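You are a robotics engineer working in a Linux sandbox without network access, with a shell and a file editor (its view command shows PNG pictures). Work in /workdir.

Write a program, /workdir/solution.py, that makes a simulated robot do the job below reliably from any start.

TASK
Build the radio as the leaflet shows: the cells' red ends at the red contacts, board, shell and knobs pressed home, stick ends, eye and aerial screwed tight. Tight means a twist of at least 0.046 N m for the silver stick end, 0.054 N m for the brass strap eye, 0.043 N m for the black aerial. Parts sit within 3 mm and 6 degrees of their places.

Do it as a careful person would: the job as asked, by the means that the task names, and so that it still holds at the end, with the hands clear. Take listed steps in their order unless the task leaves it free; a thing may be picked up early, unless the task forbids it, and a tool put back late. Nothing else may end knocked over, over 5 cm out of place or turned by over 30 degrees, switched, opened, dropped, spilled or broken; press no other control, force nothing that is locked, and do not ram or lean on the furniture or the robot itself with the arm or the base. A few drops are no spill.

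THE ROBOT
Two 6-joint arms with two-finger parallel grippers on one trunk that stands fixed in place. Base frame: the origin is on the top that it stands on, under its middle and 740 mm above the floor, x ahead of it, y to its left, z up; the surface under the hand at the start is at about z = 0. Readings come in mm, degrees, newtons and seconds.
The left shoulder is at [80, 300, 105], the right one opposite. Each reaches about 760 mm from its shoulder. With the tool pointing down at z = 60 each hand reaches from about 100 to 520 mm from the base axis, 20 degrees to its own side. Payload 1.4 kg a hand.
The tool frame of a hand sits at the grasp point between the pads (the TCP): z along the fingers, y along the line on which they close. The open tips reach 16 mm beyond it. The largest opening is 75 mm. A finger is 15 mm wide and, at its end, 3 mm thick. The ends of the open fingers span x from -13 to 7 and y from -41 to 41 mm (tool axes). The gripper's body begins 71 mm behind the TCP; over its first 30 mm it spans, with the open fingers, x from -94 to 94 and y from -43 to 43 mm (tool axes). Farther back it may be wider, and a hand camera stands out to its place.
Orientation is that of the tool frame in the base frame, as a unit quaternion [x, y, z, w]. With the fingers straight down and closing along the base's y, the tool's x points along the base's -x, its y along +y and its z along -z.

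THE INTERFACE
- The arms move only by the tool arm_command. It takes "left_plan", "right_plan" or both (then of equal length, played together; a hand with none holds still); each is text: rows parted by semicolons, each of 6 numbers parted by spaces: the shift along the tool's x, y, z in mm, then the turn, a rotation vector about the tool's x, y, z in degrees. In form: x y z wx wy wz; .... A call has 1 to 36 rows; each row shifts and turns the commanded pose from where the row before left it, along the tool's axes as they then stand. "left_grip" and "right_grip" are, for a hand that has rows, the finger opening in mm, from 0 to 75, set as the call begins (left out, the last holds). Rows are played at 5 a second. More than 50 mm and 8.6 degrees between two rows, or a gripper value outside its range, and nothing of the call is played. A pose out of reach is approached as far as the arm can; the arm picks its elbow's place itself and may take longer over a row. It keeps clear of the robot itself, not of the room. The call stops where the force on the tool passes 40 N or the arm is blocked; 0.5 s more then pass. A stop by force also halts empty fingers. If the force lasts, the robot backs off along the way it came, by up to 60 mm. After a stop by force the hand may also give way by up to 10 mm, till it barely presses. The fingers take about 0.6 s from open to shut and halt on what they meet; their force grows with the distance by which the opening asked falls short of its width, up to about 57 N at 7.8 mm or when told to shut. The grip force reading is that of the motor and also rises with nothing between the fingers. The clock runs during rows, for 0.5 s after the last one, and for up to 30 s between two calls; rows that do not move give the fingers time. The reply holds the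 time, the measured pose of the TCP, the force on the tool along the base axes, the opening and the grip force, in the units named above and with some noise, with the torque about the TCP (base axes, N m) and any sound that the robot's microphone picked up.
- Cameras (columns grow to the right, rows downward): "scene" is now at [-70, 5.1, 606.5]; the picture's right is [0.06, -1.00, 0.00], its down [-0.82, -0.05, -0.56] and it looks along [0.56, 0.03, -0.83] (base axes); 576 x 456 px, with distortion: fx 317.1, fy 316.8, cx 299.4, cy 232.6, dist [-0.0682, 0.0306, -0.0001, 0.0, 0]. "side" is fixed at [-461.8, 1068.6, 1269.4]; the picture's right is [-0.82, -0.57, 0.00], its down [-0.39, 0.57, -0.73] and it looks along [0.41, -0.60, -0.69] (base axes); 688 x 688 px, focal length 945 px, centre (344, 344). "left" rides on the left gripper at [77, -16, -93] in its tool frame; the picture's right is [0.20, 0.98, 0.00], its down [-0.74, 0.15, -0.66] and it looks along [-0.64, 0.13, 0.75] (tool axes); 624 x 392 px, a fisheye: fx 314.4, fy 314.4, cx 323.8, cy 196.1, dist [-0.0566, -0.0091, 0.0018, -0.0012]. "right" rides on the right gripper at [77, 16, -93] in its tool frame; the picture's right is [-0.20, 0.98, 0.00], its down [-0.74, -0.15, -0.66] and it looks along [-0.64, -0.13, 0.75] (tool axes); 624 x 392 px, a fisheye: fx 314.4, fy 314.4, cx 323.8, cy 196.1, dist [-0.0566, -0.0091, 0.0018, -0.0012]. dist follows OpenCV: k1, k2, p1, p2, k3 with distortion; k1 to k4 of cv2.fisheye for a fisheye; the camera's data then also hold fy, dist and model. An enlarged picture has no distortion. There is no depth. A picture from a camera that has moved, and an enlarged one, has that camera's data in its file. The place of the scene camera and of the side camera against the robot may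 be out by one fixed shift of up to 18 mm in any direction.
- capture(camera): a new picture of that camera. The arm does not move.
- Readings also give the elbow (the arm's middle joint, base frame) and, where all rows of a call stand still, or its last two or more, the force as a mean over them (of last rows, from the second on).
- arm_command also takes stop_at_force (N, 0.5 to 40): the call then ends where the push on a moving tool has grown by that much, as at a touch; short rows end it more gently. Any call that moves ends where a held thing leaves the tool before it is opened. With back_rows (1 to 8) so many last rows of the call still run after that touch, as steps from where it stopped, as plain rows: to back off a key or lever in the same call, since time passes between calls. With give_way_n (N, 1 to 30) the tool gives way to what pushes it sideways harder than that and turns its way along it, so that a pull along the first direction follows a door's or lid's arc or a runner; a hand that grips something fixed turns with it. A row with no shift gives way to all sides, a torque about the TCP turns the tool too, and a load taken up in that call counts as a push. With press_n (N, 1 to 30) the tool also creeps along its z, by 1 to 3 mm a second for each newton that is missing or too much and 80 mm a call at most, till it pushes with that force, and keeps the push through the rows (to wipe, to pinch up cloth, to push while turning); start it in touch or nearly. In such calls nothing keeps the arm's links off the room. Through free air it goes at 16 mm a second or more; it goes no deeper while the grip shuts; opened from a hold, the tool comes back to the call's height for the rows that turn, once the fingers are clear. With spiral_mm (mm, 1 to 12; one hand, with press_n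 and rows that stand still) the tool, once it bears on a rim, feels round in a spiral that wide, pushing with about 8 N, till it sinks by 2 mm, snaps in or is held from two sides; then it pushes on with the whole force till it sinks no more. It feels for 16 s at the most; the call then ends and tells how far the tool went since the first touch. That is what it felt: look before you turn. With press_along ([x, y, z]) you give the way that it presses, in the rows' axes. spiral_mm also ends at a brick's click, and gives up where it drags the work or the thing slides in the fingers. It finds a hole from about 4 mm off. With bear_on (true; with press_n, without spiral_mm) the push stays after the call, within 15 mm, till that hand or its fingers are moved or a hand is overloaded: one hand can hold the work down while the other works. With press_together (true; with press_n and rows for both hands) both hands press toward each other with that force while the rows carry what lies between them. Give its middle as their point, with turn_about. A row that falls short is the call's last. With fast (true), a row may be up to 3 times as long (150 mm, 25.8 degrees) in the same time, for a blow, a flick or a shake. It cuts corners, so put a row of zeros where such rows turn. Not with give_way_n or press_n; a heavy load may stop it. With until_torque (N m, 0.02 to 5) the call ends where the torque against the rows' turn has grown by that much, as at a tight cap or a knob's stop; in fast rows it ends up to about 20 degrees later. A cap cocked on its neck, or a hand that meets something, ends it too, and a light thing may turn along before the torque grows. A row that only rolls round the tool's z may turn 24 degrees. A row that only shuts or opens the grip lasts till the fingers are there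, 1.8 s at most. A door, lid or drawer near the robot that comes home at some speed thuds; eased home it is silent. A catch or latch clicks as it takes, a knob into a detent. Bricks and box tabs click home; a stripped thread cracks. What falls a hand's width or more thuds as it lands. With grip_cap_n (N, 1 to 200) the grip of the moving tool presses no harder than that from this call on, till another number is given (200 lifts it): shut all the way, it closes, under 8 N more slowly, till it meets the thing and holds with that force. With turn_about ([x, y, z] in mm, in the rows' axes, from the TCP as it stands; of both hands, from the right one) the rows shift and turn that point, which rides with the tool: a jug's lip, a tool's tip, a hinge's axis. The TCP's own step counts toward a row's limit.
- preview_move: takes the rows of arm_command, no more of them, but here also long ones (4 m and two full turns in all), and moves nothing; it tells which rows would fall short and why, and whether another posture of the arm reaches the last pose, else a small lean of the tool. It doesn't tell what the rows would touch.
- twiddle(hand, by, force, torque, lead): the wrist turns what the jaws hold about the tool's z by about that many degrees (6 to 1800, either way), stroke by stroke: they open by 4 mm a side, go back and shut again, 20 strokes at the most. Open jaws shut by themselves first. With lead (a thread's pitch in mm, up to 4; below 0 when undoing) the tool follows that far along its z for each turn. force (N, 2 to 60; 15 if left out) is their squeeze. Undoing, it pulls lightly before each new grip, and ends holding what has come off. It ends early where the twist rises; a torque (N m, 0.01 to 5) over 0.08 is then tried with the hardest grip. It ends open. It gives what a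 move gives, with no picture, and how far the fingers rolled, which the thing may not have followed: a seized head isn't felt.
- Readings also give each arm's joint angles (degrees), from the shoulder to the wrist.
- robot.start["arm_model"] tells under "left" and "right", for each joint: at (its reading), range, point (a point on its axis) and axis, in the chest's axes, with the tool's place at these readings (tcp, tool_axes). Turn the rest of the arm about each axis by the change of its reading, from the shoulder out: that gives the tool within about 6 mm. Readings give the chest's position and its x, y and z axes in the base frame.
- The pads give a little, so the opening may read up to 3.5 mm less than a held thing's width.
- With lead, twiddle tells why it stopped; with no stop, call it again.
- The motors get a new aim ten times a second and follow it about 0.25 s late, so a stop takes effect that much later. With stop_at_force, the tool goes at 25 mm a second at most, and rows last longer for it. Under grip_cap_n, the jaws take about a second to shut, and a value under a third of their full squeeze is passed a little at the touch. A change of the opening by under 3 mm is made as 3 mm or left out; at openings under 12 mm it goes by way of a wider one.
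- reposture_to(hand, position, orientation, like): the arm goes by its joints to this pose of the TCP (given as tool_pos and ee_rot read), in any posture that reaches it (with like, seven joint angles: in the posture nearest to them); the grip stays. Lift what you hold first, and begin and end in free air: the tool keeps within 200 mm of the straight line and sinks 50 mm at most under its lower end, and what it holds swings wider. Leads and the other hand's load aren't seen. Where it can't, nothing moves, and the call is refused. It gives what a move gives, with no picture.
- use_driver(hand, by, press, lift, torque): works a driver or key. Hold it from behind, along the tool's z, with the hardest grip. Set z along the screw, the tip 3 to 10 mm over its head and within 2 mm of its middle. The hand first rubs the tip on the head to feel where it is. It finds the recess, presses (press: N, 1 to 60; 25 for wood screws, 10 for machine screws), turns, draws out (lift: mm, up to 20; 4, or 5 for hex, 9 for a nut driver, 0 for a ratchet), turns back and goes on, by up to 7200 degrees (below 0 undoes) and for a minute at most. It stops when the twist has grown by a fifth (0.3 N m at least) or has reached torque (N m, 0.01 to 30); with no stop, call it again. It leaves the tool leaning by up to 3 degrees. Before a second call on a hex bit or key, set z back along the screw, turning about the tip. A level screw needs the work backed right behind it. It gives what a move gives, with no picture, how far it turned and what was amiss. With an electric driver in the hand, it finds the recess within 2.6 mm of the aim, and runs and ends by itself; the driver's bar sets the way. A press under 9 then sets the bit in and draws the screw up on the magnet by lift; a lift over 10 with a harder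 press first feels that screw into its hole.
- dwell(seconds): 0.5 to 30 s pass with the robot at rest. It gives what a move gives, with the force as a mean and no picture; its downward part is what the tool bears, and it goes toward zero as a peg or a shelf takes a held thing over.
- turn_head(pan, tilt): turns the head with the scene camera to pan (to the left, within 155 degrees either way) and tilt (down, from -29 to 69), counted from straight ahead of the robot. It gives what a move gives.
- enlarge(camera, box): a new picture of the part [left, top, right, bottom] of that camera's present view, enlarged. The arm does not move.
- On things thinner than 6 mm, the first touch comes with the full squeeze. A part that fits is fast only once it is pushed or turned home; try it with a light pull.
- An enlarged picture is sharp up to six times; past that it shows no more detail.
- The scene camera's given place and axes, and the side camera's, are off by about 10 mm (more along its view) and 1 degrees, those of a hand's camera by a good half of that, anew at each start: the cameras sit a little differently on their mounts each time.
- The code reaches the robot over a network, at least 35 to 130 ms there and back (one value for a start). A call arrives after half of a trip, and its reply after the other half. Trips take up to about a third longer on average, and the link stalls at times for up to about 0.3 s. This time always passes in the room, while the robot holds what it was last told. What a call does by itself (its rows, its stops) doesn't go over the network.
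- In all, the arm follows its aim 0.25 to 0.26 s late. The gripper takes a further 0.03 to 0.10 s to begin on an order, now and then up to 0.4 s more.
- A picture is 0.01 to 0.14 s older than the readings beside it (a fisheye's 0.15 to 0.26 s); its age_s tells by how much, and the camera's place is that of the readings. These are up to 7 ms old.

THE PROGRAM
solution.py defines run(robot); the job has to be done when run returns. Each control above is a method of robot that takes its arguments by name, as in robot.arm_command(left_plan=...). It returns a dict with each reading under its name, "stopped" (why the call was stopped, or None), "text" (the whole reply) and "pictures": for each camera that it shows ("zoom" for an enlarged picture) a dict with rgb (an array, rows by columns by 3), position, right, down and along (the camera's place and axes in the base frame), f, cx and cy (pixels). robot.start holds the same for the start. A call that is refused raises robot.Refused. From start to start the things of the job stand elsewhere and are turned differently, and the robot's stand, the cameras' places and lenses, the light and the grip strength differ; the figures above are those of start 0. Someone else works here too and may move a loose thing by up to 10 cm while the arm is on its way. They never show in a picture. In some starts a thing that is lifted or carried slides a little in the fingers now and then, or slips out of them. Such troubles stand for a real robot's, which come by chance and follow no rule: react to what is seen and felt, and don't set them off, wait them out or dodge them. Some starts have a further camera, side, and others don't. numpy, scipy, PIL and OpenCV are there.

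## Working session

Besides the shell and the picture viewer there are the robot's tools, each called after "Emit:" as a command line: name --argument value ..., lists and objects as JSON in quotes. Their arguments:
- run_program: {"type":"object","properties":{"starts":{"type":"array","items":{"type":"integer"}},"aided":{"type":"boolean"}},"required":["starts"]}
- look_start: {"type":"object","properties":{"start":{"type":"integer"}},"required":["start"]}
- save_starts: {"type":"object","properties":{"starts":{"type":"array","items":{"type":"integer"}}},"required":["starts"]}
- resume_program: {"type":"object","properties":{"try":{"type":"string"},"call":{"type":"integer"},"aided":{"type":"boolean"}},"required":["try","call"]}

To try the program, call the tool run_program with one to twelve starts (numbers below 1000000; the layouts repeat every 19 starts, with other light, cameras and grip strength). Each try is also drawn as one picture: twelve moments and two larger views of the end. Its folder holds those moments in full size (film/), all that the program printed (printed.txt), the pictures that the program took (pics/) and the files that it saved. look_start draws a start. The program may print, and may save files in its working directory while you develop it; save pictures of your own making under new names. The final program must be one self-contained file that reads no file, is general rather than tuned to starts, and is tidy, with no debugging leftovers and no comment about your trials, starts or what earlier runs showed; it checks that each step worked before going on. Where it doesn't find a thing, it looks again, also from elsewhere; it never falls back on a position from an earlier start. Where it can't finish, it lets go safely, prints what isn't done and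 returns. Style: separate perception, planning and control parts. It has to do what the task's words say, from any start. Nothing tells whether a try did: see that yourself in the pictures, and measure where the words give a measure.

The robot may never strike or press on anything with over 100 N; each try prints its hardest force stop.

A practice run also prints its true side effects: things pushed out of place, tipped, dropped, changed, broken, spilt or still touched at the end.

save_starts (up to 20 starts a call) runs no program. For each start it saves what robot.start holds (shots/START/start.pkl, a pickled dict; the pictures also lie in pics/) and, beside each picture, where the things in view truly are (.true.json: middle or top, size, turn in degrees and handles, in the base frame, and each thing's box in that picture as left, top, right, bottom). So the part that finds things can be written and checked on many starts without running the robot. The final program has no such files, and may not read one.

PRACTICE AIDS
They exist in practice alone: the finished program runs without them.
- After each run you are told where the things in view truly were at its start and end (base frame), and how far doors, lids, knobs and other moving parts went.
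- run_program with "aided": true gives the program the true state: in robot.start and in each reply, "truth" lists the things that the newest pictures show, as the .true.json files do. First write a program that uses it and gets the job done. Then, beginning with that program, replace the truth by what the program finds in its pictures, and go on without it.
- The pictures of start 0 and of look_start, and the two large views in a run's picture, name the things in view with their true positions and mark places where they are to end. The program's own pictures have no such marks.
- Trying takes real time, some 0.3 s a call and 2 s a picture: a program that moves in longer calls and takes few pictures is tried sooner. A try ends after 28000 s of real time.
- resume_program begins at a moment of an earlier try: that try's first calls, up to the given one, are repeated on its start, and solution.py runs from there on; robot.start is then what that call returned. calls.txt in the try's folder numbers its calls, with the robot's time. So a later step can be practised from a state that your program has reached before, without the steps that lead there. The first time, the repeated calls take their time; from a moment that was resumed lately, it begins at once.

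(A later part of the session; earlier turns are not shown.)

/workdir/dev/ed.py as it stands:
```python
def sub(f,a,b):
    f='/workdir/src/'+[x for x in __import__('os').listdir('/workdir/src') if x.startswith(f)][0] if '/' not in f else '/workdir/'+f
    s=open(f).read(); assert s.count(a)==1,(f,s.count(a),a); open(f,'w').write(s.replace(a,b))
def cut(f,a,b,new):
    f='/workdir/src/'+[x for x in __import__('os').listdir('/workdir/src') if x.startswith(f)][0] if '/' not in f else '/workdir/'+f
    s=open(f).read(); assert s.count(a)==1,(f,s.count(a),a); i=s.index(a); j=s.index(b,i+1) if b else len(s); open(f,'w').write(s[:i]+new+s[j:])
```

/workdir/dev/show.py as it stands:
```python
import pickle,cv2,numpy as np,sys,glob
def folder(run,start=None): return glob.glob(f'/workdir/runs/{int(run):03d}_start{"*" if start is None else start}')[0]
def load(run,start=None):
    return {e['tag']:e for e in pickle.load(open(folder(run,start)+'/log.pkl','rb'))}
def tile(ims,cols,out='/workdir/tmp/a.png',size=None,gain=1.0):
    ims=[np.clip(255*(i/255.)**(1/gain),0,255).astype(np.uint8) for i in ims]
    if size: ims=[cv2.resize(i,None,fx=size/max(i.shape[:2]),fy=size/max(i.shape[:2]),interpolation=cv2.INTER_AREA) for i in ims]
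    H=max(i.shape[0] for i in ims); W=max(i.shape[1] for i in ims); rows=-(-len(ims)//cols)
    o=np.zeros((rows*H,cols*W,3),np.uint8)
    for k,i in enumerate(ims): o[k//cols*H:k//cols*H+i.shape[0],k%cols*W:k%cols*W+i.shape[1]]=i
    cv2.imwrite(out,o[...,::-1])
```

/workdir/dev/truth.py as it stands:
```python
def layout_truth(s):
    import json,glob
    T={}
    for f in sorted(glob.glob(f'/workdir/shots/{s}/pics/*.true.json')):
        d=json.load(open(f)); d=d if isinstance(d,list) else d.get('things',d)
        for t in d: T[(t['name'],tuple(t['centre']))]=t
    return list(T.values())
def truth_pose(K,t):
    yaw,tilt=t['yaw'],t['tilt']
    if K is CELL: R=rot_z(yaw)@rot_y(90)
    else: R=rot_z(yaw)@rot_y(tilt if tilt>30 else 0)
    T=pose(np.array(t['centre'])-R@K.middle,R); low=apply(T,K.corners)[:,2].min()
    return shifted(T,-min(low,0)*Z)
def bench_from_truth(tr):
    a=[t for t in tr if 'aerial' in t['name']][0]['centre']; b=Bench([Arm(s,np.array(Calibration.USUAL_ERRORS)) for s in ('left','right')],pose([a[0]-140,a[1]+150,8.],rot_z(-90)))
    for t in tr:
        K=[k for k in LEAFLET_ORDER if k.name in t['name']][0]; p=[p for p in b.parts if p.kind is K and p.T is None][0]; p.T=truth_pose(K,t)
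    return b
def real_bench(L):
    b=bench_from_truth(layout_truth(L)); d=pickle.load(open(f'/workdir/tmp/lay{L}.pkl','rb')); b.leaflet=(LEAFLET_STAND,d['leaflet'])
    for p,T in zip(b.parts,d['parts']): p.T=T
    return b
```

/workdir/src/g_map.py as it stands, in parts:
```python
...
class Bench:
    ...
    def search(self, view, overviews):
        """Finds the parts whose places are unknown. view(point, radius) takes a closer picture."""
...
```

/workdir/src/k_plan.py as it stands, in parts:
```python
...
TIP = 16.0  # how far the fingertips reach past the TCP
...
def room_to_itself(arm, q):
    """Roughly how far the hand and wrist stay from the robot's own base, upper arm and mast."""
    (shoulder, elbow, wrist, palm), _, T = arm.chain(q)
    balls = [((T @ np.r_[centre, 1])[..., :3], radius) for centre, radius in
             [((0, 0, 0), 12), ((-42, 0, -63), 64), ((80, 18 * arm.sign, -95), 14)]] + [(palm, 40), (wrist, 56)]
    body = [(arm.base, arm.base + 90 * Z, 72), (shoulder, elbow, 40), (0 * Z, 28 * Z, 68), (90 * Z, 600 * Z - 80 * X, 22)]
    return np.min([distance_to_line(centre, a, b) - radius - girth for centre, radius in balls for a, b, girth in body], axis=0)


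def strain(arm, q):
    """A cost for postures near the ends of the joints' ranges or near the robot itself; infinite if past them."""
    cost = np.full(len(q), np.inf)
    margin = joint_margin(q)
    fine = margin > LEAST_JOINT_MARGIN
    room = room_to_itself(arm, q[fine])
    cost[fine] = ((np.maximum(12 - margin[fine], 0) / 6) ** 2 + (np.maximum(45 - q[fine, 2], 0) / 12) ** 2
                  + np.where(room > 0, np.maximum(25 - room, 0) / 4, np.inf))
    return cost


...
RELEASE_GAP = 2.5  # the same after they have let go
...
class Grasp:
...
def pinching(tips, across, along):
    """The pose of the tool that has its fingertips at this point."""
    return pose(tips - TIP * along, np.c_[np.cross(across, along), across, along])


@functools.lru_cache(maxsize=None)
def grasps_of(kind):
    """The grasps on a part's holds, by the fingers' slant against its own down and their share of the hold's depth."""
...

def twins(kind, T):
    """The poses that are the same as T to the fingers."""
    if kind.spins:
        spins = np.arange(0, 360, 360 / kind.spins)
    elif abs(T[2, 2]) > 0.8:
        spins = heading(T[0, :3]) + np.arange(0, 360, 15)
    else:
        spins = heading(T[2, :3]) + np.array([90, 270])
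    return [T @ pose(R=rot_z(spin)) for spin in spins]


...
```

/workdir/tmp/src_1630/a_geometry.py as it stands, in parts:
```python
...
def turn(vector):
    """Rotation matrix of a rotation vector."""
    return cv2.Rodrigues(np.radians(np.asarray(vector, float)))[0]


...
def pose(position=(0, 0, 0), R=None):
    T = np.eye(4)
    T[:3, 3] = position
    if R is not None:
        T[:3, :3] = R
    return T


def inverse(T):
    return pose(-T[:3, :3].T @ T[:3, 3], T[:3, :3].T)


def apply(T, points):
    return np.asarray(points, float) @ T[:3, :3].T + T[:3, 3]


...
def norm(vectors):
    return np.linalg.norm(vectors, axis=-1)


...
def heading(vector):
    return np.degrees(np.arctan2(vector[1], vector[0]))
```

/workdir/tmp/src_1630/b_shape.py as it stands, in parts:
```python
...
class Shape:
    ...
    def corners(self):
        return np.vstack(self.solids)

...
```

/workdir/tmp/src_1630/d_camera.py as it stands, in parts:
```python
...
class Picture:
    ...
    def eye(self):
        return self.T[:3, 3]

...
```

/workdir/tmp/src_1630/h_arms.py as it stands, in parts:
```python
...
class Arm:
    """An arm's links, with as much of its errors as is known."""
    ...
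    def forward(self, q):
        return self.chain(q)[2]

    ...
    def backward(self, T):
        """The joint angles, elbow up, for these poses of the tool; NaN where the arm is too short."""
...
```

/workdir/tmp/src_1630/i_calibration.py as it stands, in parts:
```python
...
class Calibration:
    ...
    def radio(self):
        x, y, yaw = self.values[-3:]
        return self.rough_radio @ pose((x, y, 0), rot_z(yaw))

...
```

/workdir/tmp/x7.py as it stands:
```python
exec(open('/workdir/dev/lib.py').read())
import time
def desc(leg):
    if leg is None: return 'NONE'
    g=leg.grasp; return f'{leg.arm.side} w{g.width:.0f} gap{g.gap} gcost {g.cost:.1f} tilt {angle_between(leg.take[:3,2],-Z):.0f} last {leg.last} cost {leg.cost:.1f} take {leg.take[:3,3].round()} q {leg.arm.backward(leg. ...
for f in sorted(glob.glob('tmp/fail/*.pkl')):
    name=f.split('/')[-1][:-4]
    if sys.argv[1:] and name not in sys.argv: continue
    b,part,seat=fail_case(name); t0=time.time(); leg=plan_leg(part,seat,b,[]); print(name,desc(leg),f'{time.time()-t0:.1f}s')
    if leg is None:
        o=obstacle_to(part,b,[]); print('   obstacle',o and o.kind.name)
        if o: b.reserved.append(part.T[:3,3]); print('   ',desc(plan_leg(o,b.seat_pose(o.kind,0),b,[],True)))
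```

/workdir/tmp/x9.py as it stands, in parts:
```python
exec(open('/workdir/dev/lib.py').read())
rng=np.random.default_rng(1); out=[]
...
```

```bash
cd /workdir && export PYTHONPATH=$PYTHONPATH:/workdir/dev OMP_NUM_THREADS=1 OPENBLAS_NUM_THREADS=1 && cat > tmp/x10.py <<'E'
exec(open('/workdir/dev/lib.py').read())
import re,collections
o=pickle.load(open('runs/024_start4/prev.pkl','rb')); print(collections.Counter(re.sub(r'[-0-9.]+','#',r[4])[:150] for r in o).most_common(4))
for key in sorted({(r[0],r[1],r[3]) for r in o}):
    R=[r for r in o if (r[0],r[1],r[3])==key]; arm=Arm(key[1]); q=np.array([r[2] for r in R]); room=room_to_itself(arm,q); bad=np.array(['short' in r[4] for r in R])
    print(key,len(R),'bad',bad.sum(),'room of bad (top)',np.sort(room[bad])[-6:].round(),'room of ok (lowest)',np.sort(room[~bad])[:8].round())
    if key[0]=='6_cell1' and key[2]==75:
        T=arm.forward(q); print(np.c_[T[:,:3,3],T[:,:3,2],room][~bad][:6].round(2))
E
python tmp/x10.py 2>&1 | head -50
```

```text
[('every row is in reach', 238), ('right hand would fall short: row # (row #: the arm would meet the other arm; short by # mm and # degrees; no clear posture reaches the last pose from ', 93), ('left hand would fall short: row # (row #: the arm would meet the other arm; short by # mm and # degrees; no clear posture reaches the last pose from h', 60), ("right hand would fall short: row # (row #: the arm would meet the robot's body; short by # mm and # degrees; no clear posture reaches the last pose fr", 40)]
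('12_knob1', 'left', 27) 70 bad 37 room of bad (top) [-5. -5. -5. -4. -3. -2.] room of ok (lowest) [-7. -4. -3. -3. -3. -2. -2. -1.]
('12_knob1', 'right', 27) 44 bad 44 room of bad (top) [108. 109. 110. 112. 112. 113.] room of ok (lowest) []
('18_switch1', 'left', 27) 60 bad 60 room of bad (top) [113. 114. 114. 115. 116. 117.] room of ok (lowest) []
('18_switch1', 'right', 27) 70 bad 31 room of bad (top) [-6. -6. -6. -6. -4. -4.] room of ok (lowest) [-17. -17. -17. -17. -16. -15. -12. -12.]
('6_cell1', 'left', 27) 12 bad 3 room of bad (top) [-16. -14. -11.] room of ok (lowest) [-13. -12.  -8.  -6.  -5.  -3.  -1.  -0.]
('6_cell1', 'left', 75) 58 bad 4 room of bad (top) [-18. -17. -16. -15.] room of ok (lowest) [-18. -17. -17. -16. -16. -14. -14. -14.]
[[ 77.08  -8.14  22.14  -0.4   -0.07  -0.91  -2.49]
 [ 81.36 -19.99  30.68  -0.57  -0.09  -0.82 -16.11]
 [ 66.76 -21.27  26.38  -0.21  -0.03  -0.98  -9.94]
 [ 70.16 -12.06  30.73  -0.57  -0.09  -0.82  -8.76]
 [ 73.8  -15.    26.36  -0.21  -0.03  -0.98  -4.69]
 [ 65.39 -13.22  30.9    0.21   0.03  -0.98 -13.29]]
('6_cell1', 'right', 27) 6 bad 5 room of bad (top) [-17. -17. -17. -14.  -8.] room of ok (lowest) [-17.]
('6_cell1', 'right', 75) 64 bad 11 room of bad (top) [-16. -16. -16. -15. -15. -13.] room of ok (lowest) [-13. -13. -13. -13. -13. -13. -12. -11.]
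[[ 65.48 -14.69  21.    -0.67  -0.11  -0.73 -12.9 ]
 [ 75.29  -7.74  31.14  -0.4   -0.07  -0.91  -4.25]
 [ 75.13  -6.59  22.14  -0.4   -0.07  -0.91  -4.59]
 [ 75.87 -10.87  26.62  -0.4   -0.07  -0.91  -3.35]
 [ 73.55 -14.43  21.7   -0.57  -0.09  -0.82  -5.05]
 [ 80.8  -18.41  30.03  -0.67  -0.11  -0.73   2.89]]
('6_knob1', 'left', 27) 70 bad 22 room of bad (top) [-0.  0.  1.  1.  2.  4.] room of ok (lowest) [-12. -11. -11. -10.  -8.  -7.  -7.  -6.]
('6_knob1', 'right', 27) 54 bad 53 room of bad (top) [107. 107. 108. 108. 108. 110.] room of ok (lowest) [81.]
```

```bash
cd /workdir && export PYTHONPATH=$PYTHONPATH:/workdir/dev OMP_NUM_THREADS=1 OPENBLAS_NUM_THREADS=1 && cat > tmp/x11.py <<'E'
exec(open('/workdir/dev/lib.py').read())
import re,collections
o=pickle.load(open('runs/024_start4/prev.pkl','rb'))
n=0
for r in o:
    if 'other arm' in r[4] and n<400:
        n+=1
        if n%9: continue
        arm=Arm(r[1]); q=r[2]; q0=np.array([30,10,105,62,90,0.]); m=re.search(r'row (\d).*short by ([\d.]+)',r[4]); other=np.array([60,300*arm.sign,0])
        T=arm.forward(q); Tp=arm.forward(q0+(q-q0)*5/6)
        print(r[0],r[1],T[:3,3].round(),T[:3,2].round(1),q.round(),r[4][27:50],m and m.group(2),norm((T[:3,3]-other)[:2]).round(),norm((Tp[:3,3]-other)[:2]).round())
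print([r[4] for r in o if 'other arm' in r[4]][0])
print([(Arm(r[1]).forward(r[2])[:3,2:].round(1),r[2]) for r in o if r[0]=='6_knob1' and r[1]=='right' and 'short' not in r[4]])
E
python tmp/x11.py 2>&1 | head -50
```

```text
18_switch1 left [ 139. -273.   31.] [ 0.2 -0.7 -0.7] [83. 43. 75. 19. 95.  6.]  row 6 (row 6: the arm  22.0 84.0 176.0
18_switch1 left [ 127. -275.   33.] [ 0.1 -0.6 -0.8] [84. 51. 57. 37. 95.  7.]  row 6 (row 6: the arm  36.0 72.0 167.0
18_switch1 left [ 134. -273.   31.] [ 0.2 -0.7 -0.7] [84. 43. 75. 19. 96.  6.]  row 6 (row 6: the arm  27.0 79.0 173.0
18_switch1 left [ 126. -277.   32.] [ 0.2 -0.7 -0.7] [85. 44. 73. 19. 96.  7.]  row 6 (row 6: the arm  37.0 69.0 166.0
18_switch1 left [ 137. -269.   33.] [ 0.1 -0.6 -0.8] [83. 49. 60. 36. 94.  6.]  row 6 (row 6: the arm  25.0 82.0 175.0
18_switch1 left [ 138. -280.   33.] [ 0.1 -0.6 -0.8] [83. 52. 54. 38. 94.  6.]  row 6 (row 6: the arm  27.0 81.0 173.0
12_knob1 right [128. 253.  21.] [ 0.   0.6 -0.8] [82. 45. 69. 31. 87. -4.] : row 6 (row 6: the arm 35.0 82.0 174.0
12_knob1 right [129. 261.  26.] [ 0.   0.4 -0.9] [83. 66. 27. 64. 88. -4.] : row 6 (row 6: the arm 39.0 79.0 169.0
12_knob1 right [138. 254.  21.] [ 0.   0.7 -0.7] [81. 40. 83. 15. 86. -5.] : row 6 (row 6: the arm 19.0 91.0 181.0
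12_knob1 right [137. 253.  30.] [ 0.   0.6 -0.8] [81. 45. 67. 33. 86. -5.] : row 6 (row 6: the arm 23.0 90.0 181.0
12_knob1 right [135. 251.  29.] [ 0.   0.7 -0.7] [81. 39. 83. 16. 86. -4.] : row 6 (row 6: the arm 17.0 90.0 180.0
6_knob1 right [128. 248.  26.] [ 0.   0.4 -0.9] [83. 58. 42. 56. 89. -3.] : row 6 (row 6: the arm 37.0 86.0 175.0
6_knob1 right [132. 236.  30.] [ 0.   0.6 -0.8] [82. 41. 75. 29. 88. -3.] : row 6 (row 6: the arm 18.0 96.0 184.0
6_knob1 right [136. 240.  30.] [ 0.   0.6 -0.8] [81. 42. 73. 30. 87. -4.] : row 6 (row 6: the arm 15.0 97.0 186.0
6_knob1 right [133. 253.  30.] [ 0.   0.4 -0.9] [82. 61. 35. 60. 88. -3.] : row 6 (row 6: the arm 33.0 86.0 176.0
6_knob1 right [132. 240.  21.] [ 0.   0.6 -0.8] [82. 42. 75. 28. 88. -3.] : row 6 (row 6: the arm 22.0 94.0 183.0
6_knob1 right [139. 247.  21.] [ 0.   0.6 -0.8] [81. 44. 71. 30. 87. -4.] : row 6 (row 6: the arm 21.0 95.0 184.0
left hand would fall short: row 6 (row 6: the arm would meet the other arm; short by 32.0 mm and 3.0 degrees; no clear posture reaches the last pose from here; it does with the tool turned by [-6.0, 24.0, -17.0] degrees about the base axes)
[(array([[  0. , 142. ],
       [  0.7, 235.5],
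       [ -0.7,  29.1]]), array([80.46, 35.43, 88.06, 13.65, 86.2 , -4.06]))]
```

```bash
cd /workdir && export PYTHONPATH=$PYTHONPATH:/workdir/dev OMP_NUM_THREADS=1 OPENBLAS_NUM_THREADS=1 && python - <<'E'
from ed import *
sub('k_',"stay from the robot's own base, upper arm and mast.","stay from the arms' bases, the upper arm and the mast.")
sub('k_',"""    body = [(arm.base, arm.base + 90 * Z, 72), (shoulder, elbow, 40), (0 * Z, 28 * Z, 68), (90 * Z, 600 * Z - 80 * X, 22)]
""","""    other = arm.base * (1, -1, 1)
    body = [(arm.base, arm.base + 90 * Z, 72), (shoulder, elbow, 40), (other, other + 150 * Z, 53),
            (0 * Z, 28 * Z, 59), (90 * Z, 600 * Z - 80 * X, 22)]
""")
sub('k_',"np.where(room > 0, np.maximum(25 - room, 0) / 4, np.inf))","np.where(room > 0, (np.maximum(25 - room, 0) / 8) ** 2, np.inf))")
E
python tmp/x10.py 2>&1 | grep "^('" ; python tmp/x7.py 6_cell1 12_knob1 18_switch1 6_knob1 16_gimbal0 2>&1 | head
```

```text
('12_knob1', 'left', 27) 70 bad 37 room of bad (top) [-5. -5. -5. -4. -3. -2.] room of ok (lowest) [-7. -4. -3. -3. -3. -2. -2. -1.]
('12_knob1', 'right', 27) 44 bad 44 room of bad (top) [-22. -22. -21. -20. -20. -18.] room of ok (lowest) []
('18_switch1', 'left', 27) 60 bad 60 room of bad (top) [-33. -32. -32. -31. -31. -31.] room of ok (lowest) []
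('18_switch1', 'right', 27) 70 bad 31 room of bad (top) [-6. -6. -6. -6. -4. -4.] room of ok (lowest) [-17. -17. -17. -17. -16. -15. -12. -12.]
('6_cell1', 'left', 27) 12 bad 3 room of bad (top) [-7. -5. -2.] room of ok (lowest) [-4. -3.  1.  3.  4.  6.  8.  9.]
('6_cell1', 'left', 75) 58 bad 4 room of bad (top) [-9. -8. -7. -6.] room of ok (lowest) [-9. -8. -8. -7. -7. -5. -5. -5.]
('6_cell1', 'right', 27) 6 bad 5 room of bad (top) [-8. -8. -8. -5.  1.] room of ok (lowest) [-8.]
('6_cell1', 'right', 75) 64 bad 11 room of bad (top) [-15.  -9.  -8.  -7.  -6.  -4.] room of ok (lowest) [-13. -12.  -4.  -4.  -4.  -4.  -4.  -2.]
('6_knob1', 'left', 27) 70 bad 22 room of bad (top) [-0.  0.  1.  1.  2.  4.] room of ok (lowest) [-12. -11. -11. -10.  -8.  -7.  -7.  -6.]
('6_knob1', 'right', 27) 54 bad 53 room of bad (top) [-14. -13. -13. -12. -10.  -9.] room of ok (lowest) [-5.]
12_knob1 left w17 gap5.0 gcost 12.5 tilt 35 last False cost 69.7 take [147. 269.  22.] q [ 10.  13. 133.  69.  86.   6.] room 9 put [328. 367.  30.] 3.5s
16_gimbal0 left w42 gap5.0 gcost 10.1 tilt 22 last False cost 37.8 take [507.   9.  39.] q [33. 56. 43. 60. 93. 11.] room 156 put [151.  48.  32.] 2.5s
18_switch1 right w16 gap5.0 gcost 12.5 tilt 35 last False cost 68.1 take [ 155. -281.   28.] q [ 13.  13. 131.  71.  91.  -1.] room 3 put [ 211. -269.   36.] 4.6s
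6_cell1 left w65 gap5.0 gcost 9.6 tilt 35 last False cost 45.9 take [ 76. -13.  26.] q [ 63.  24. 112.  56.  56.  69.] room 6 put [ 217. -161.   34.] 1.2s
6_knob1 left w17 gap5.0 gcost 8.8 tilt 24 last False cost 62.6 take [146. 255.  22.] q [ 15.   2. 138.  65.  85.  10.] room 9 put [335. 322.  30.] 2.3s
```

```bash
cd /workdir && export PYTHONPATH=$PYTHONPATH:/workdir/dev OMP_NUM_THREADS=1 OPENBLAS_NUM_THREADS=1 && python - <<'E'
from ed import *
cut('k_',"@functools.lru_cache(maxsize=None)\ndef makeshift_grasps","def twins(",'''def under_pad(points, T):
    """For each point: is it well between the pads of a tool at pose T?"""
    x, _, z = apply(inverse(T), points).T
    return (z < TIP - 1.2) & (x < 6) & (x > 0.8 * (z - TIP) - 5)


@functools.lru_cache(maxsize=None)
def makeshift_grasps(kind, axis, sign):
    """Ways to pinch the body of a part that lies with this axis up or down: shallow, off its middle, or by its ends."""
    length, width, low, high = kind.body
    up, half, centre = sign * np.eye(3)[axis], np.array([length, width, high - low]) / 2, (low + high) / 2 * Z
    neck = norm(kind.corners[kind.corners[:, 2] > high + 1, :2]).max(initial=-np.inf)
    grasps = []
    for across in [way for way in ((X, Y, Z) if kind.spins else (X, Z)) if not way @ up and half @ way < 33]:
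        face = np.array(list(itertools.product(*(np.arange(-int(h), h + 0.1) for h in half * (1 - across)))))
        on_a_line = not kind.spins and across is X
        face = face if kind.spins else face[norm(face[:, :2]) <= (0 if on_a_line else half[0] - 1)]
        deepest = max(-4.2, 1.8 - half[axis], neck + 1 if across is Z else -np.inf)
        heights = np.linspace(deepest, max(deepest, half[axis] - 4), 4)
        for tilt, share, height in itertools.product((0, -12, 12, -24, 24, -35, 35, -43, 43), np.linspace(-0.9, 0.9, 7), heights):
            tips = share * half * np.cross(up, across) + (height + 6.5 * abs(np.sin(np.radians(tilt)))) * up
            for side in (1, -1):
                T = pinching(centre + tips, side * across, turn(tilt * across) @ -up)
                touched = face[under_pad(centre + face, T)]
                overlap = len(touched) if on_a_line else len(touched) ** 0.5
                if overlap > 3.5:
                    cost = 6 + (14 / overlap) ** 2 + (norm(touched.mean(axis=0)) / 10) ** 2
                    grasps += [Grasp(T, 2 * half @ across, cost), Grasp(T, 2 * half @ across, cost + 5, RELEASE_GAP)]
    return grasps


''')
E
python tmp/x7.py 2>&1 | head -20
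```

```text
12_knob1 NONE 3.3s
   obstacle None
12_shell0 left w38 gap5.0 gcost 0.8 tilt 0 last False cost 17.2 take [211. 467.  42.] q [-51.   2. 122.  56.  90.  20.] room 86 put [192. 415.  42.] 0.4s
16_gimbal0 left w42 gap5.0 gcost 9.3 tilt 22 last False cost 33.6 take [511.   7.  37.] q [33. 57. 40. 61. 93. 11.] room 156 put [152.  44.  30.] 2.5s
16_knob1 left w17 gap5.0 gcost 8.6 tilt 12 last False cost 29.2 take [188. 239.  21.] q [ 23. -27. 148.  50.  97.  38.] room 25 put [382. 388.  29.] 2.4s
18_end1 right w20 gap5.0 gcost 10.3 tilt 0 last False cost 57.9 take [ 326. -229.   28.] q [ 21.  12. 115.  54.  90. -45.] room 133 put [ 210. -120.   28.] 3.2s
18_switch1 right w16 gap5.0 gcost 10.8 tilt 35 last False cost 70.5 take [ 152. -282.   26.] q [ 13.  13. 132.  71.  91.  -1.] room 1 put [ 210. -267.   34.] 5.3s
3_end1 right w12 gap5.0 gcost 9.5 tilt 0 last False cost 62.5 take [ 298. -250.   20.] q [ 16.   8. 121.  52.  90. -24.] room 81 put [ 253. -136.   28.] 3.3s
5_end1 right w20 gap5.0 gcost 10.3 tilt 0 last False cost 57.8 take [ 342. -230.   28.] q [  6.  12. 114.  54.  90.  65.] room 152 put [ 210. -120.   28.] 3.0s
6_cell1 left w65 gap5.0 gcost 14.5 tilt 35 last False cost 55.4 take [ 71. -14.  28.] q [ 64.  24. 112.  55.  56.  70.] room 1 put [ 216. -167.   36.] 1.5s
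6_end1 right w12 gap5.0 gcost 9.5 tilt 1 last False cost 57.1 take [ 309. -207.   28.] q [ 19.  12. 114.  54.  90.   8.] room 108 put [ 203. -114.   28.] 3.0s
6_knob1 left w17 gap5.0 gcost 8.6 tilt 24 last False cost 63.8 take [143. 255.  22.] q [ 15.   1. 138.  65.  85.  10.] room 7 put [333. 324.  29.] 2.6s
7_cell0 left w65 gap5.0 gcost 7.9 tilt 12 last False cost 27.9 take [ 246. -110.   30.] q [  75.   36.   81.   59.  101. -106.] room 105 put [361. 227.  30.] 1.9s
9_end1 right w20 gap5.0 gcost 10.4 tilt 0 last False cost 57.5 take [ 329. -247.   20.] q [ 20.   9. 120.  51.  90. -70.] room 146 put [ 229. -151.   28.] 3.2s
```

```bash
cd /workdir && export PYTHONPATH=$PYTHONPATH:/workdir/dev OMP_NUM_THREADS=1 OPENBLAS_NUM_THREADS=1 && cat > tmp/x12.py <<'E'
exec(open('/workdir/dev/lib.py').read())
exec(open('/workdir/dev/truth.py').read())
for f in sorted(glob.glob('runs/02[123]_*')):
    s=int(f.split('start')[1]); st=sorted(glob.glob(f+'/state/*.pkl'))
    if not st: continue
    d=pickle.load(open(st[0],'rb')); v=d['values']; arms=[Arm('left',v[:24].reshape(4,6)),Arm('right',v[24:48].reshape(4,6))]
    M=bench_from_truth(layout_truth(s%19)).radio@inverse(d['radio'])
    print(s,s%19,[(apply(M,a.base)-[60,-300*a.sign,0]).round(1)[:2] for a in arms],round(heading(M[:,0]),2),[a.base.round(1)[:2] for a in arms])
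E
python tmp/x12.py 2>&1 | head -30
```

```text
57 0 [array([1.1, 0.7]), array([-3. , -0.1])] 0.38 [array([ 64.1, 300.2]), array([  55.9, -300.5])]
58 1 [array([-22.9,   1.4]), array([-15.5,   0.7])] 0.18 [array([ 57.1, 300. ]), array([  62.5, -300.7])]
59 2 [array([-2.3,  3.2]), array([10.8,  0.7])] 0.42 [array([ 56.2, 301.6]), array([  64.9, -301. ])]
60 3 [array([9.9, 0.2]), array([-21.7,  -2.5])] -0.82 [array([ 71.6, 301.7]), array([  48.6, -301.5])]
61 4 [array([-0.2, -3.1]), array([-0.5,  0.6])] -0.3 [array([ 58.4, 298.3]), array([  61.3, -297.9])]
62 5 [array([ 2.8, -0.6]), array([ 2.1, -2.1])] 0.09 [array([ 61.2, 300.7]), array([  59.6, -300.8])]
63 6 [array([16.1, -1.3]), array([18.4, -4.1])] -0.22 [array([ 58.1, 301.3]), array([  62.8, -301.5])]
64 7 [array([16.4,  3.4]), array([-10.9,  -9.2])] -0.84 [array([ 68.9, 306.4]), array([  50.6, -306.6])]
65 8 [array([-9.5, -0.6]), array([ 7. , -1.2])] 0.06 [array([ 51.9, 300.1]), array([  67.8, -300.5])]
66 9 [array([-3.3, -1.4]), array([ 3., -0.])] -0.01 [array([ 56.7, 299.3]), array([  63. , -299.3])]
67 10 [array([8. , 2.3]), array([13. , -2.4])] 0.16 [array([ 57.7, 302.4]), array([  61. , -302.4])]
68 11 [array([-3.8, -0.3]), array([12.4,  1.4])] 0.5 [array([ 54.1, 299.4]), array([  65.2, -299.1])]
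69 12 [array([-13.7,   2.2]), array([4.6, 2.5])] 0.81 [array([ 54.9, 300.2]), array([  64.7, -299.7])]
70 13 [array([0.2, 2.8]), array([ 1.5, -0.7])] 0.18 [array([ 60.6, 301.6]), array([  60.1, -302. ])]
71 14 [array([11.7,  0.8]), array([-21.7,   2.7])] -0.67 [array([ 72.9, 299.2]), array([  46.5, -299.3])]
72 15 [array([19.3,  7.7]), array([17.1, -2.1])] -0.18 [array([ 61.1, 304.8]), array([  60.8, -305. ])]
73 16 [array([-0.7,  0.4]), array([-2.3, -5.8])] 0.0 [array([ 61., 303.]), array([  59.4, -303.2])]
74 17 [array([6.5, 1.8]), array([-4.3,  3.1])] -0.27 [array([ 64. , 299.3]), array([  56. , -299.5])]
75 18 [array([2.8, 0.8]), array([ 1.8, -3.9])] -0.23 [array([ 58.8, 302.4]), array([  60.2, -302.3])]
77 1 [array([-21.9,   2.3]), array([-15.6,  -0.3])] 0.08 [array([ 56.9, 301.2]), array([  62.2, -301.4])]
78 2 [array([-2.1,  5. ]), array([12.6, -0.3])] 0.52 [array([ 55.4, 302.6]), array([  64.6, -302.8])]
80 4 [array([-1.8, -2.4]), array([1.7, 0.1])] -0.1 [array([ 57.9, 298.5]), array([  62.4, -299. ])]
84 8 [array([-10.4,  -2.6]), array([ 6.6, -0.2])] 0.05 [array([ 51.8, 299. ]), array([  68.3, -298.6])]
87 11 [array([-2.9, -0.8]), array([13. ,  1.2])] 0.5 [array([ 54.8, 299.1]), array([  65.5, -299. ])]
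89 13 [array([-0.2,  2.5]), array([1.5, 0.4])] 0.13 [array([ 60.3, 300.9]), array([  60.6, -301.2])]
91 15 [array([21.5,  7.7]), array([15.5, -2.6])] -0.36 [array([ 61. , 305.2]), array([  58.8, -305.2])]
92 16 [array([ 0.6, -1.4]), array([-3.8, -5.1])] -0.06 [array([ 61.8, 301.9]), array([  58.1, -301.8])]
```

```bash
cd /workdir && export PYTHONPATH=$PYTHONPATH:/workdir/dev OMP_NUM_THREADS=1 OPENBLAS_NUM_THREADS=1 && cat > tmp/x13.py <<'E'
exec(open('/workdir/dev/lib.py').read())
for s in (0,1,3,6,12,14,15):
    d=pickle.load(open(f'shots/{s}/start.pkl','rb')); m=d['arm_model']
    if s==0: print(str(m['left'])[:700])
    out=[]
    for side in ('left','right'):
        j=m[side]['joints'][0] if 'joints' in m[side] else m[side]
        T=pose(d[side+'_tool_pos'],Rotation.from_quat(d[side+'_ee_rot']).as_matrix())
        out+=[j['point'],T[:3,3],(Arm(side).backward(T)-d[side+'_joint angles']).round(1)]
    print(s,*out,d['chest position'],d['pictures']['scene']['position'])
E
python tmp/x13.py 2>&1 | head -30
```

```text
{'at': [0.21, 24.79, 0.0, 72.61, 82.3, 89.69, 0.49], 'range': [[-148.0, 173.0], [-88.0, 118.0], [0.0, 0.0], [2.0, 175.0], [-88.0, 88.0], [2.0, 178.0], [-118.0, 118.0]], 'point': [[60.0, 300.0, -40.9], [80.0, 299.9, 0.0], [80.0, 299.9, 0.0], [190.7, 299.5, 239.7], [441.4, 298.6, 267.7], [481.3, 298.4, 193.9], [441.9, 298.4, 158.4]], 'axis': [[0.0, 0.0, -1.0], [0.0037, 1.0, 0.0], [0.0, 0.0, 0.0], [0.0037, 1.0, 0.0], [0.0037, 1.0, 0.0], [1.0, -0.0037, 0.0052], [-0.0052, 0.0054, 1.0]], 'slides': [False, False, False, False, False, False, False], 'tcp': [398.6, 297.5, 27.1], 'tool_axes': [[-1.0, -0.0048, -0.0052], [-0.0048, 1.0, -0.0054], [0.0052, -0.0054, -1.0]]}
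Traceback (most recent call last):
  File "/workdir/tmp/x13.py", line 9, in <module>
    out+=[j['point'],T[:3,3],(Arm(side).backward(T)-d[side+'_joint angles']).round(1)]
                              ~~~~~~~~~~~~~~~~~~~~~^~~~~~~~~~~~~~~~~~~~~~~~
ValueError: operands could not be broadcast together with shapes (6,) (7,) 
```

```bash
cd /workdir; wc -l src/*.py dev/*.py; cat src/m_rig.py
```

```text
   120 src/a_geometry.py
   166 src/b_shape.py
   253 src/c_parts.py
    77 src/d_camera.py
   119 src/e_fit.py
   339 src/f_find.py
   181 src/g_map.py
   111 src/h_arms.py
    86 src/i_calibration.py
   504 src/k_plan.py
   213 src/m_rig.py
   547 src/n_skills.py
    76 src/o_job.py
    11 dev/aid.py
     9 dev/build.py
    23 dev/cam.py
    28 dev/e1.py
    45 dev/e2.py
    19 dev/e3.py
    33 dev/e4.py
    20 dev/e5.py
     6 dev/ed.py
    45 dev/exp_base.py
    50 dev/fake.py
    71 dev/harness.py
    84 dev/hooks.py
    38 dev/kin.py
   113 dev/lib.py
    11 dev/lk.py
     8 dev/pics.py
    56 dev/pm.py
    11 dev/show.py
    22 dev/truth.py
    16 dev/views.py
    18 dev/x1.py
    19 dev/x2.py
    15 dev/x3.py
    36 dev/x4.py
    27 dev/x5.py
    15 dev/x6.py
  3641 total


# ======================================================================
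# Control: moves and pictures
# ======================================================================

FINE_JOINTS = [0, 1, 3, 5]  # turn, shoulder, wrist pitch and roll move the tool across, down, outward and round
STICTION = 0.35             # a joint cannot be made to move the tool by less than this


def plan_text(rows):
    return '; '.join(' '.join(f'{value:.3f}' for value in row) for row in rows)


def rows_along(start, path, pace, easing):
    """Rows from the start through a dense path of poses, each at most pace mm long, and ever shorter if easing."""
    rows, last = [], start
    for T, following in zip(path, [*path[1:], None]):
        step = None if following is None else step_between(last, following)
        longest = min(pace, 1 + 0.4 * norm(path[-1][:3, 3] - last[:3, 3])) if easing else pace
        if step is None or norm(step[:3]) > longest or norm(step[3:]) > 8.3:
            for U in straight(last, T, 45)[1:] if norm(step_between(last, T)[3:]) > 8.5 else [T]:
                rows.append(step_between(last, U))
                last = U
    return rows


def zoom_box(lens, camera, point, radius):
    """The part of a camera's plain picture that holds a ball around a point."""
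    centre = apply(inverse(camera), point)
    pixel, half = lens.pixels(centre)[0], radius * lens.focal[0] / norm(centre)
    pixel = np.clip(pixel, half / 2, lens.size - half / 2)
    return [int(v) for v in np.r_[np.maximum(pixel - half, 0), np.minimum(pixel + half, lens.size)]]


class Rig:
    """The robot, with its latest readings and what is known of its errors."""

    def __init__(self, robot):
        self.robot, self.readings = robot, robot.start
        self.heard = ''  # the sounds since this was last cleared
        pictures = robot.start['pictures']
        self.hands = {arm: Hand(self, arm, Lens(pictures[arm.side])) for arm in (Arm('left'), Arm('right'))}
        self.calibration = Calibration({arm: inverse(hand.read_pose) @ camera_pose(pictures[arm.side])
                                        for arm, hand in self.hands.items()})
        self.scene_lens, self.scene_camera = Lens(pictures['scene']), camera_pose(pictures['scene'])

    def call(self, control, **arguments):
        try:
            reply = getattr(self.robot, control)(**arguments)
        except self.robot.Refused as refusal:
            raise Setback(f'{control} was refused: {refusal}') from refusal
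        if 'left_tool_pos' in reply:
            self.readings = reply
        self.heard += ' '.join(line for line in reply['text'].splitlines() if 'heard' in line)
        return reply

    @property
    def snapped(self):
        return 'snap' in self.heard or 'click' in self.heard

    def scene_picture(self, point, radius):
        box = zoom_box(self.scene_lens, self.scene_camera, point, radius)
        arms = [(arm.shape(hand.joints), np.eye(4), 0.0) for arm, hand in self.hands.items()]
        return Picture(self.call('enlarge', camera='scene', box=box)['pictures']['zoom'], self.scene_camera, arms)

    def turn_head(self, pan, tilt):
        self.call('turn_head', pan=pan, tilt=tilt)
        self.scene_camera = camera_pose(self.call('capture', camera='scene')['pictures']['scene'])


class Hand:
    """One arm with its gripper and camera. All poses given to it are true ones, not readings."""

    def __init__(self, rig, arm, lens):
        self.rig, self.arm, self.lens = rig, arm, lens
        self.ideal = Arm(arm.side)  # the arm as the robot's readings have it
        self.parked = False

    def reading(self, name):
        return self.rig.readings[f'{self.arm.side}_{name}']

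    @property
    def read_pose(self):
        return pose(self.reading('tool_pos'), Rotation.from_quat(self.reading('ee_rot')).as_matrix())

    @property
    def joints(self):
        read = self.ideal.backward(self.read_pose)
        return read + self.arm.sag(read)

    @property
    def T(self):
        return self.arm.forward(self.joints)

    @property
    def width(self):
        return self.reading('width')

    def picture(self, point, radius):
        """An enlarged picture of a ball around a point; it also notes the joint readings and the tool's pose."""
        calibration = self.rig.calibration
        box = zoom_box(self.lens, self.T @ calibration.mount(self.arm), point, radius)
        data = self.rig.call('enlarge', camera=self.arm.side, box=box)['pictures']['zoom']
        read = self.ideal.backward(camera_pose(data) @ inverse(calibration.stated_mounts[self.arm]))
        tool = self.arm.forward(read + self.arm.sag(read))
        picture = Picture(data, tool @ calibration.mount(self.arm), [(finger_shape(round(2 * self.width) / 2), tool, -0.4)])
        picture.read, picture.tool = read, tool
        return picture

    def commands(self, postures):
        """The poses to ask for, so that the arm comes to these postures."""
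        return self.ideal.forward(postures - self.arm.sag(postures))

    def rows(self, stretches, pace, easing=False):
        """Rows along stretches of postures, with a halt after each."""
        rows, last = [], self.read_pose
        for postures in stretches:
            if not np.isfinite(postures).all():
                raise Setback('a pose is out of reach')
            path = self.commands(postures)
            rows += rows_along(last, path, pace, easing) + [np.zeros(6)]
            last = path[-1]
        return rows

    def play(self, rows, opening=None, **options):
        self.parked = False
        if opening is not None:
            options[f'{self.arm.side}_grip'] = float(np.clip(opening, 0, 75))
        for first in range(0, len(rows), 36):
            reply = self.rig.call('arm_command', **{f'{self.arm.side}_plan': plan_text(rows[first:first + 36])}, **options)
            if reply['stopped'] or 'out of reach' in reply['text']:
                break
        return reply

    def follow(self, stretches, opening=None, pace=42.0):
        """A move through free air."""
        reply = self.play(self.rows(stretches, pace) + [np.zeros(6)], opening)
        miss = step_between(self.T, self.arm.forward(stretches[-1][-1]))
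        if reply['stopped'] or norm(miss[:3]) > 15 or norm(miss[3:]) > 6:
            raise Setback(f'the {self.arm.side} arm stopped short: {reply["stopped"] or "out of reach"}')

    def line_to(self, T):
        return [self.arm.backward(straight(self.T, T, 0.5))]

    def go_straight(self, T, opening=None, pace=15.0):
        self.follow(self.line_to(T), opening, pace)

    def ease_to(self, T, opening=None):
        """Goes straight to T, slowly over the last millimetres. True if it met something."""
        return bool(self.play(self.rows(self.line_to(T), 5, easing=True), opening, stop_at_force=15)['stopped'])

    def fine_moves(self, point, shift, spin=0.0):
        """Splits a small shift of a point of the tool, and a spin about the upright, among the fine joints.

        Returns each joint's share in mm, or in degrees for the roll, and the posture's change for a unit of each.
        """
        levers = self.arm.levers(self.joints, point)[FINE_JOINTS][:, [0, 1, 2, 5]]
        sizes = np.r_[norm(levers[:3, :3]), 1]
        shares = np.linalg.lstsq((levers / sizes[:, None]).T, np.r_[shift, spin], rcond=0.1)[0]
        return shares, np.eye(6)[FINE_JOINTS] / sizes[:, None]

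    def creep(self, point, shares):
        """Makes these fine moves, urging each joint on until its friction has let it follow."""
        start, way = self.T, np.sign(shares) * (np.abs(shares) > STICTION)
        for _ in range(12):
            moved = self.T @ inverse(start)
            done, units = self.fine_moves(point, apply(moved, point) - point, heading(moved[:, 0]))
            left = (shares - done) * way
            way *= left > STICTION
            if not way.any():
                return
            q = self.joints
            row = step_between(*self.commands(np.array([q, q + (way * np.clip(left, 0.5, 3)) @ units])))
            if self.play([row, np.zeros(6)])['stopped']:
                return

    def creep_to(self, T):
        point = self.T[:3, 3]
        self.creep(point, self.fine_moves(point, T[:3, 3] - point)[0] * (1, 1, 1, 0))

    def feel_along(self, postures, force):
        """Goes slowly through these postures until the tool is pushed back with this force. True if it met something."""
        path = [self.read_pose, *self.commands(postures)]
        if not np.isfinite(path).all():
            raise Setback('a pose is out of reach')
        rows = [step_between(A, B) for A, B in itertools.pairwise(path)]
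        return bool(self.play(rows + [np.zeros(6)], stop_at_force=force)['stopped'])

    def feel_to(self, T, force):
        return self.feel_along(self.arm.backward(straight(self.T, T, 2.0)[1:]), force)

    def pushing(self, force):
        """The options of a move that pushes straight down with this force."""
        return {'press_n': force, 'press_along': [float(v) for v in -self.T[2, :3]]}

    def press(self, force, seconds, **options):
        """Pushes straight down, from a touch or nearly."""
        return self.play([np.zeros(6)] * round(5 * seconds), **self.pushing(force), **options)

    def twist(self, postures, torque, **options):
        """Turns through these postures until it takes this torque. Returns the angle, and whether the torque came."""
        before = self.T
        rows = [step_between(A, B) for A, B in itertools.pairwise(self.commands(postures[::4]))]
        stopped = self.play(rows, until_torque=torque, **options)['stopped']
        return (heading(before[:, 1]) - heading(self.T[:, 1]) + 60) % 360 - 60, 'torque' in (stopped or '')

    def ease_off(self):
        """Takes back a push, so that the hand stays where it is when the fingers open."""
        self.press(1.5, 1.2)

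    def grip(self, opening, **options):
        return self.play([np.zeros(6)], opening, **options)
```

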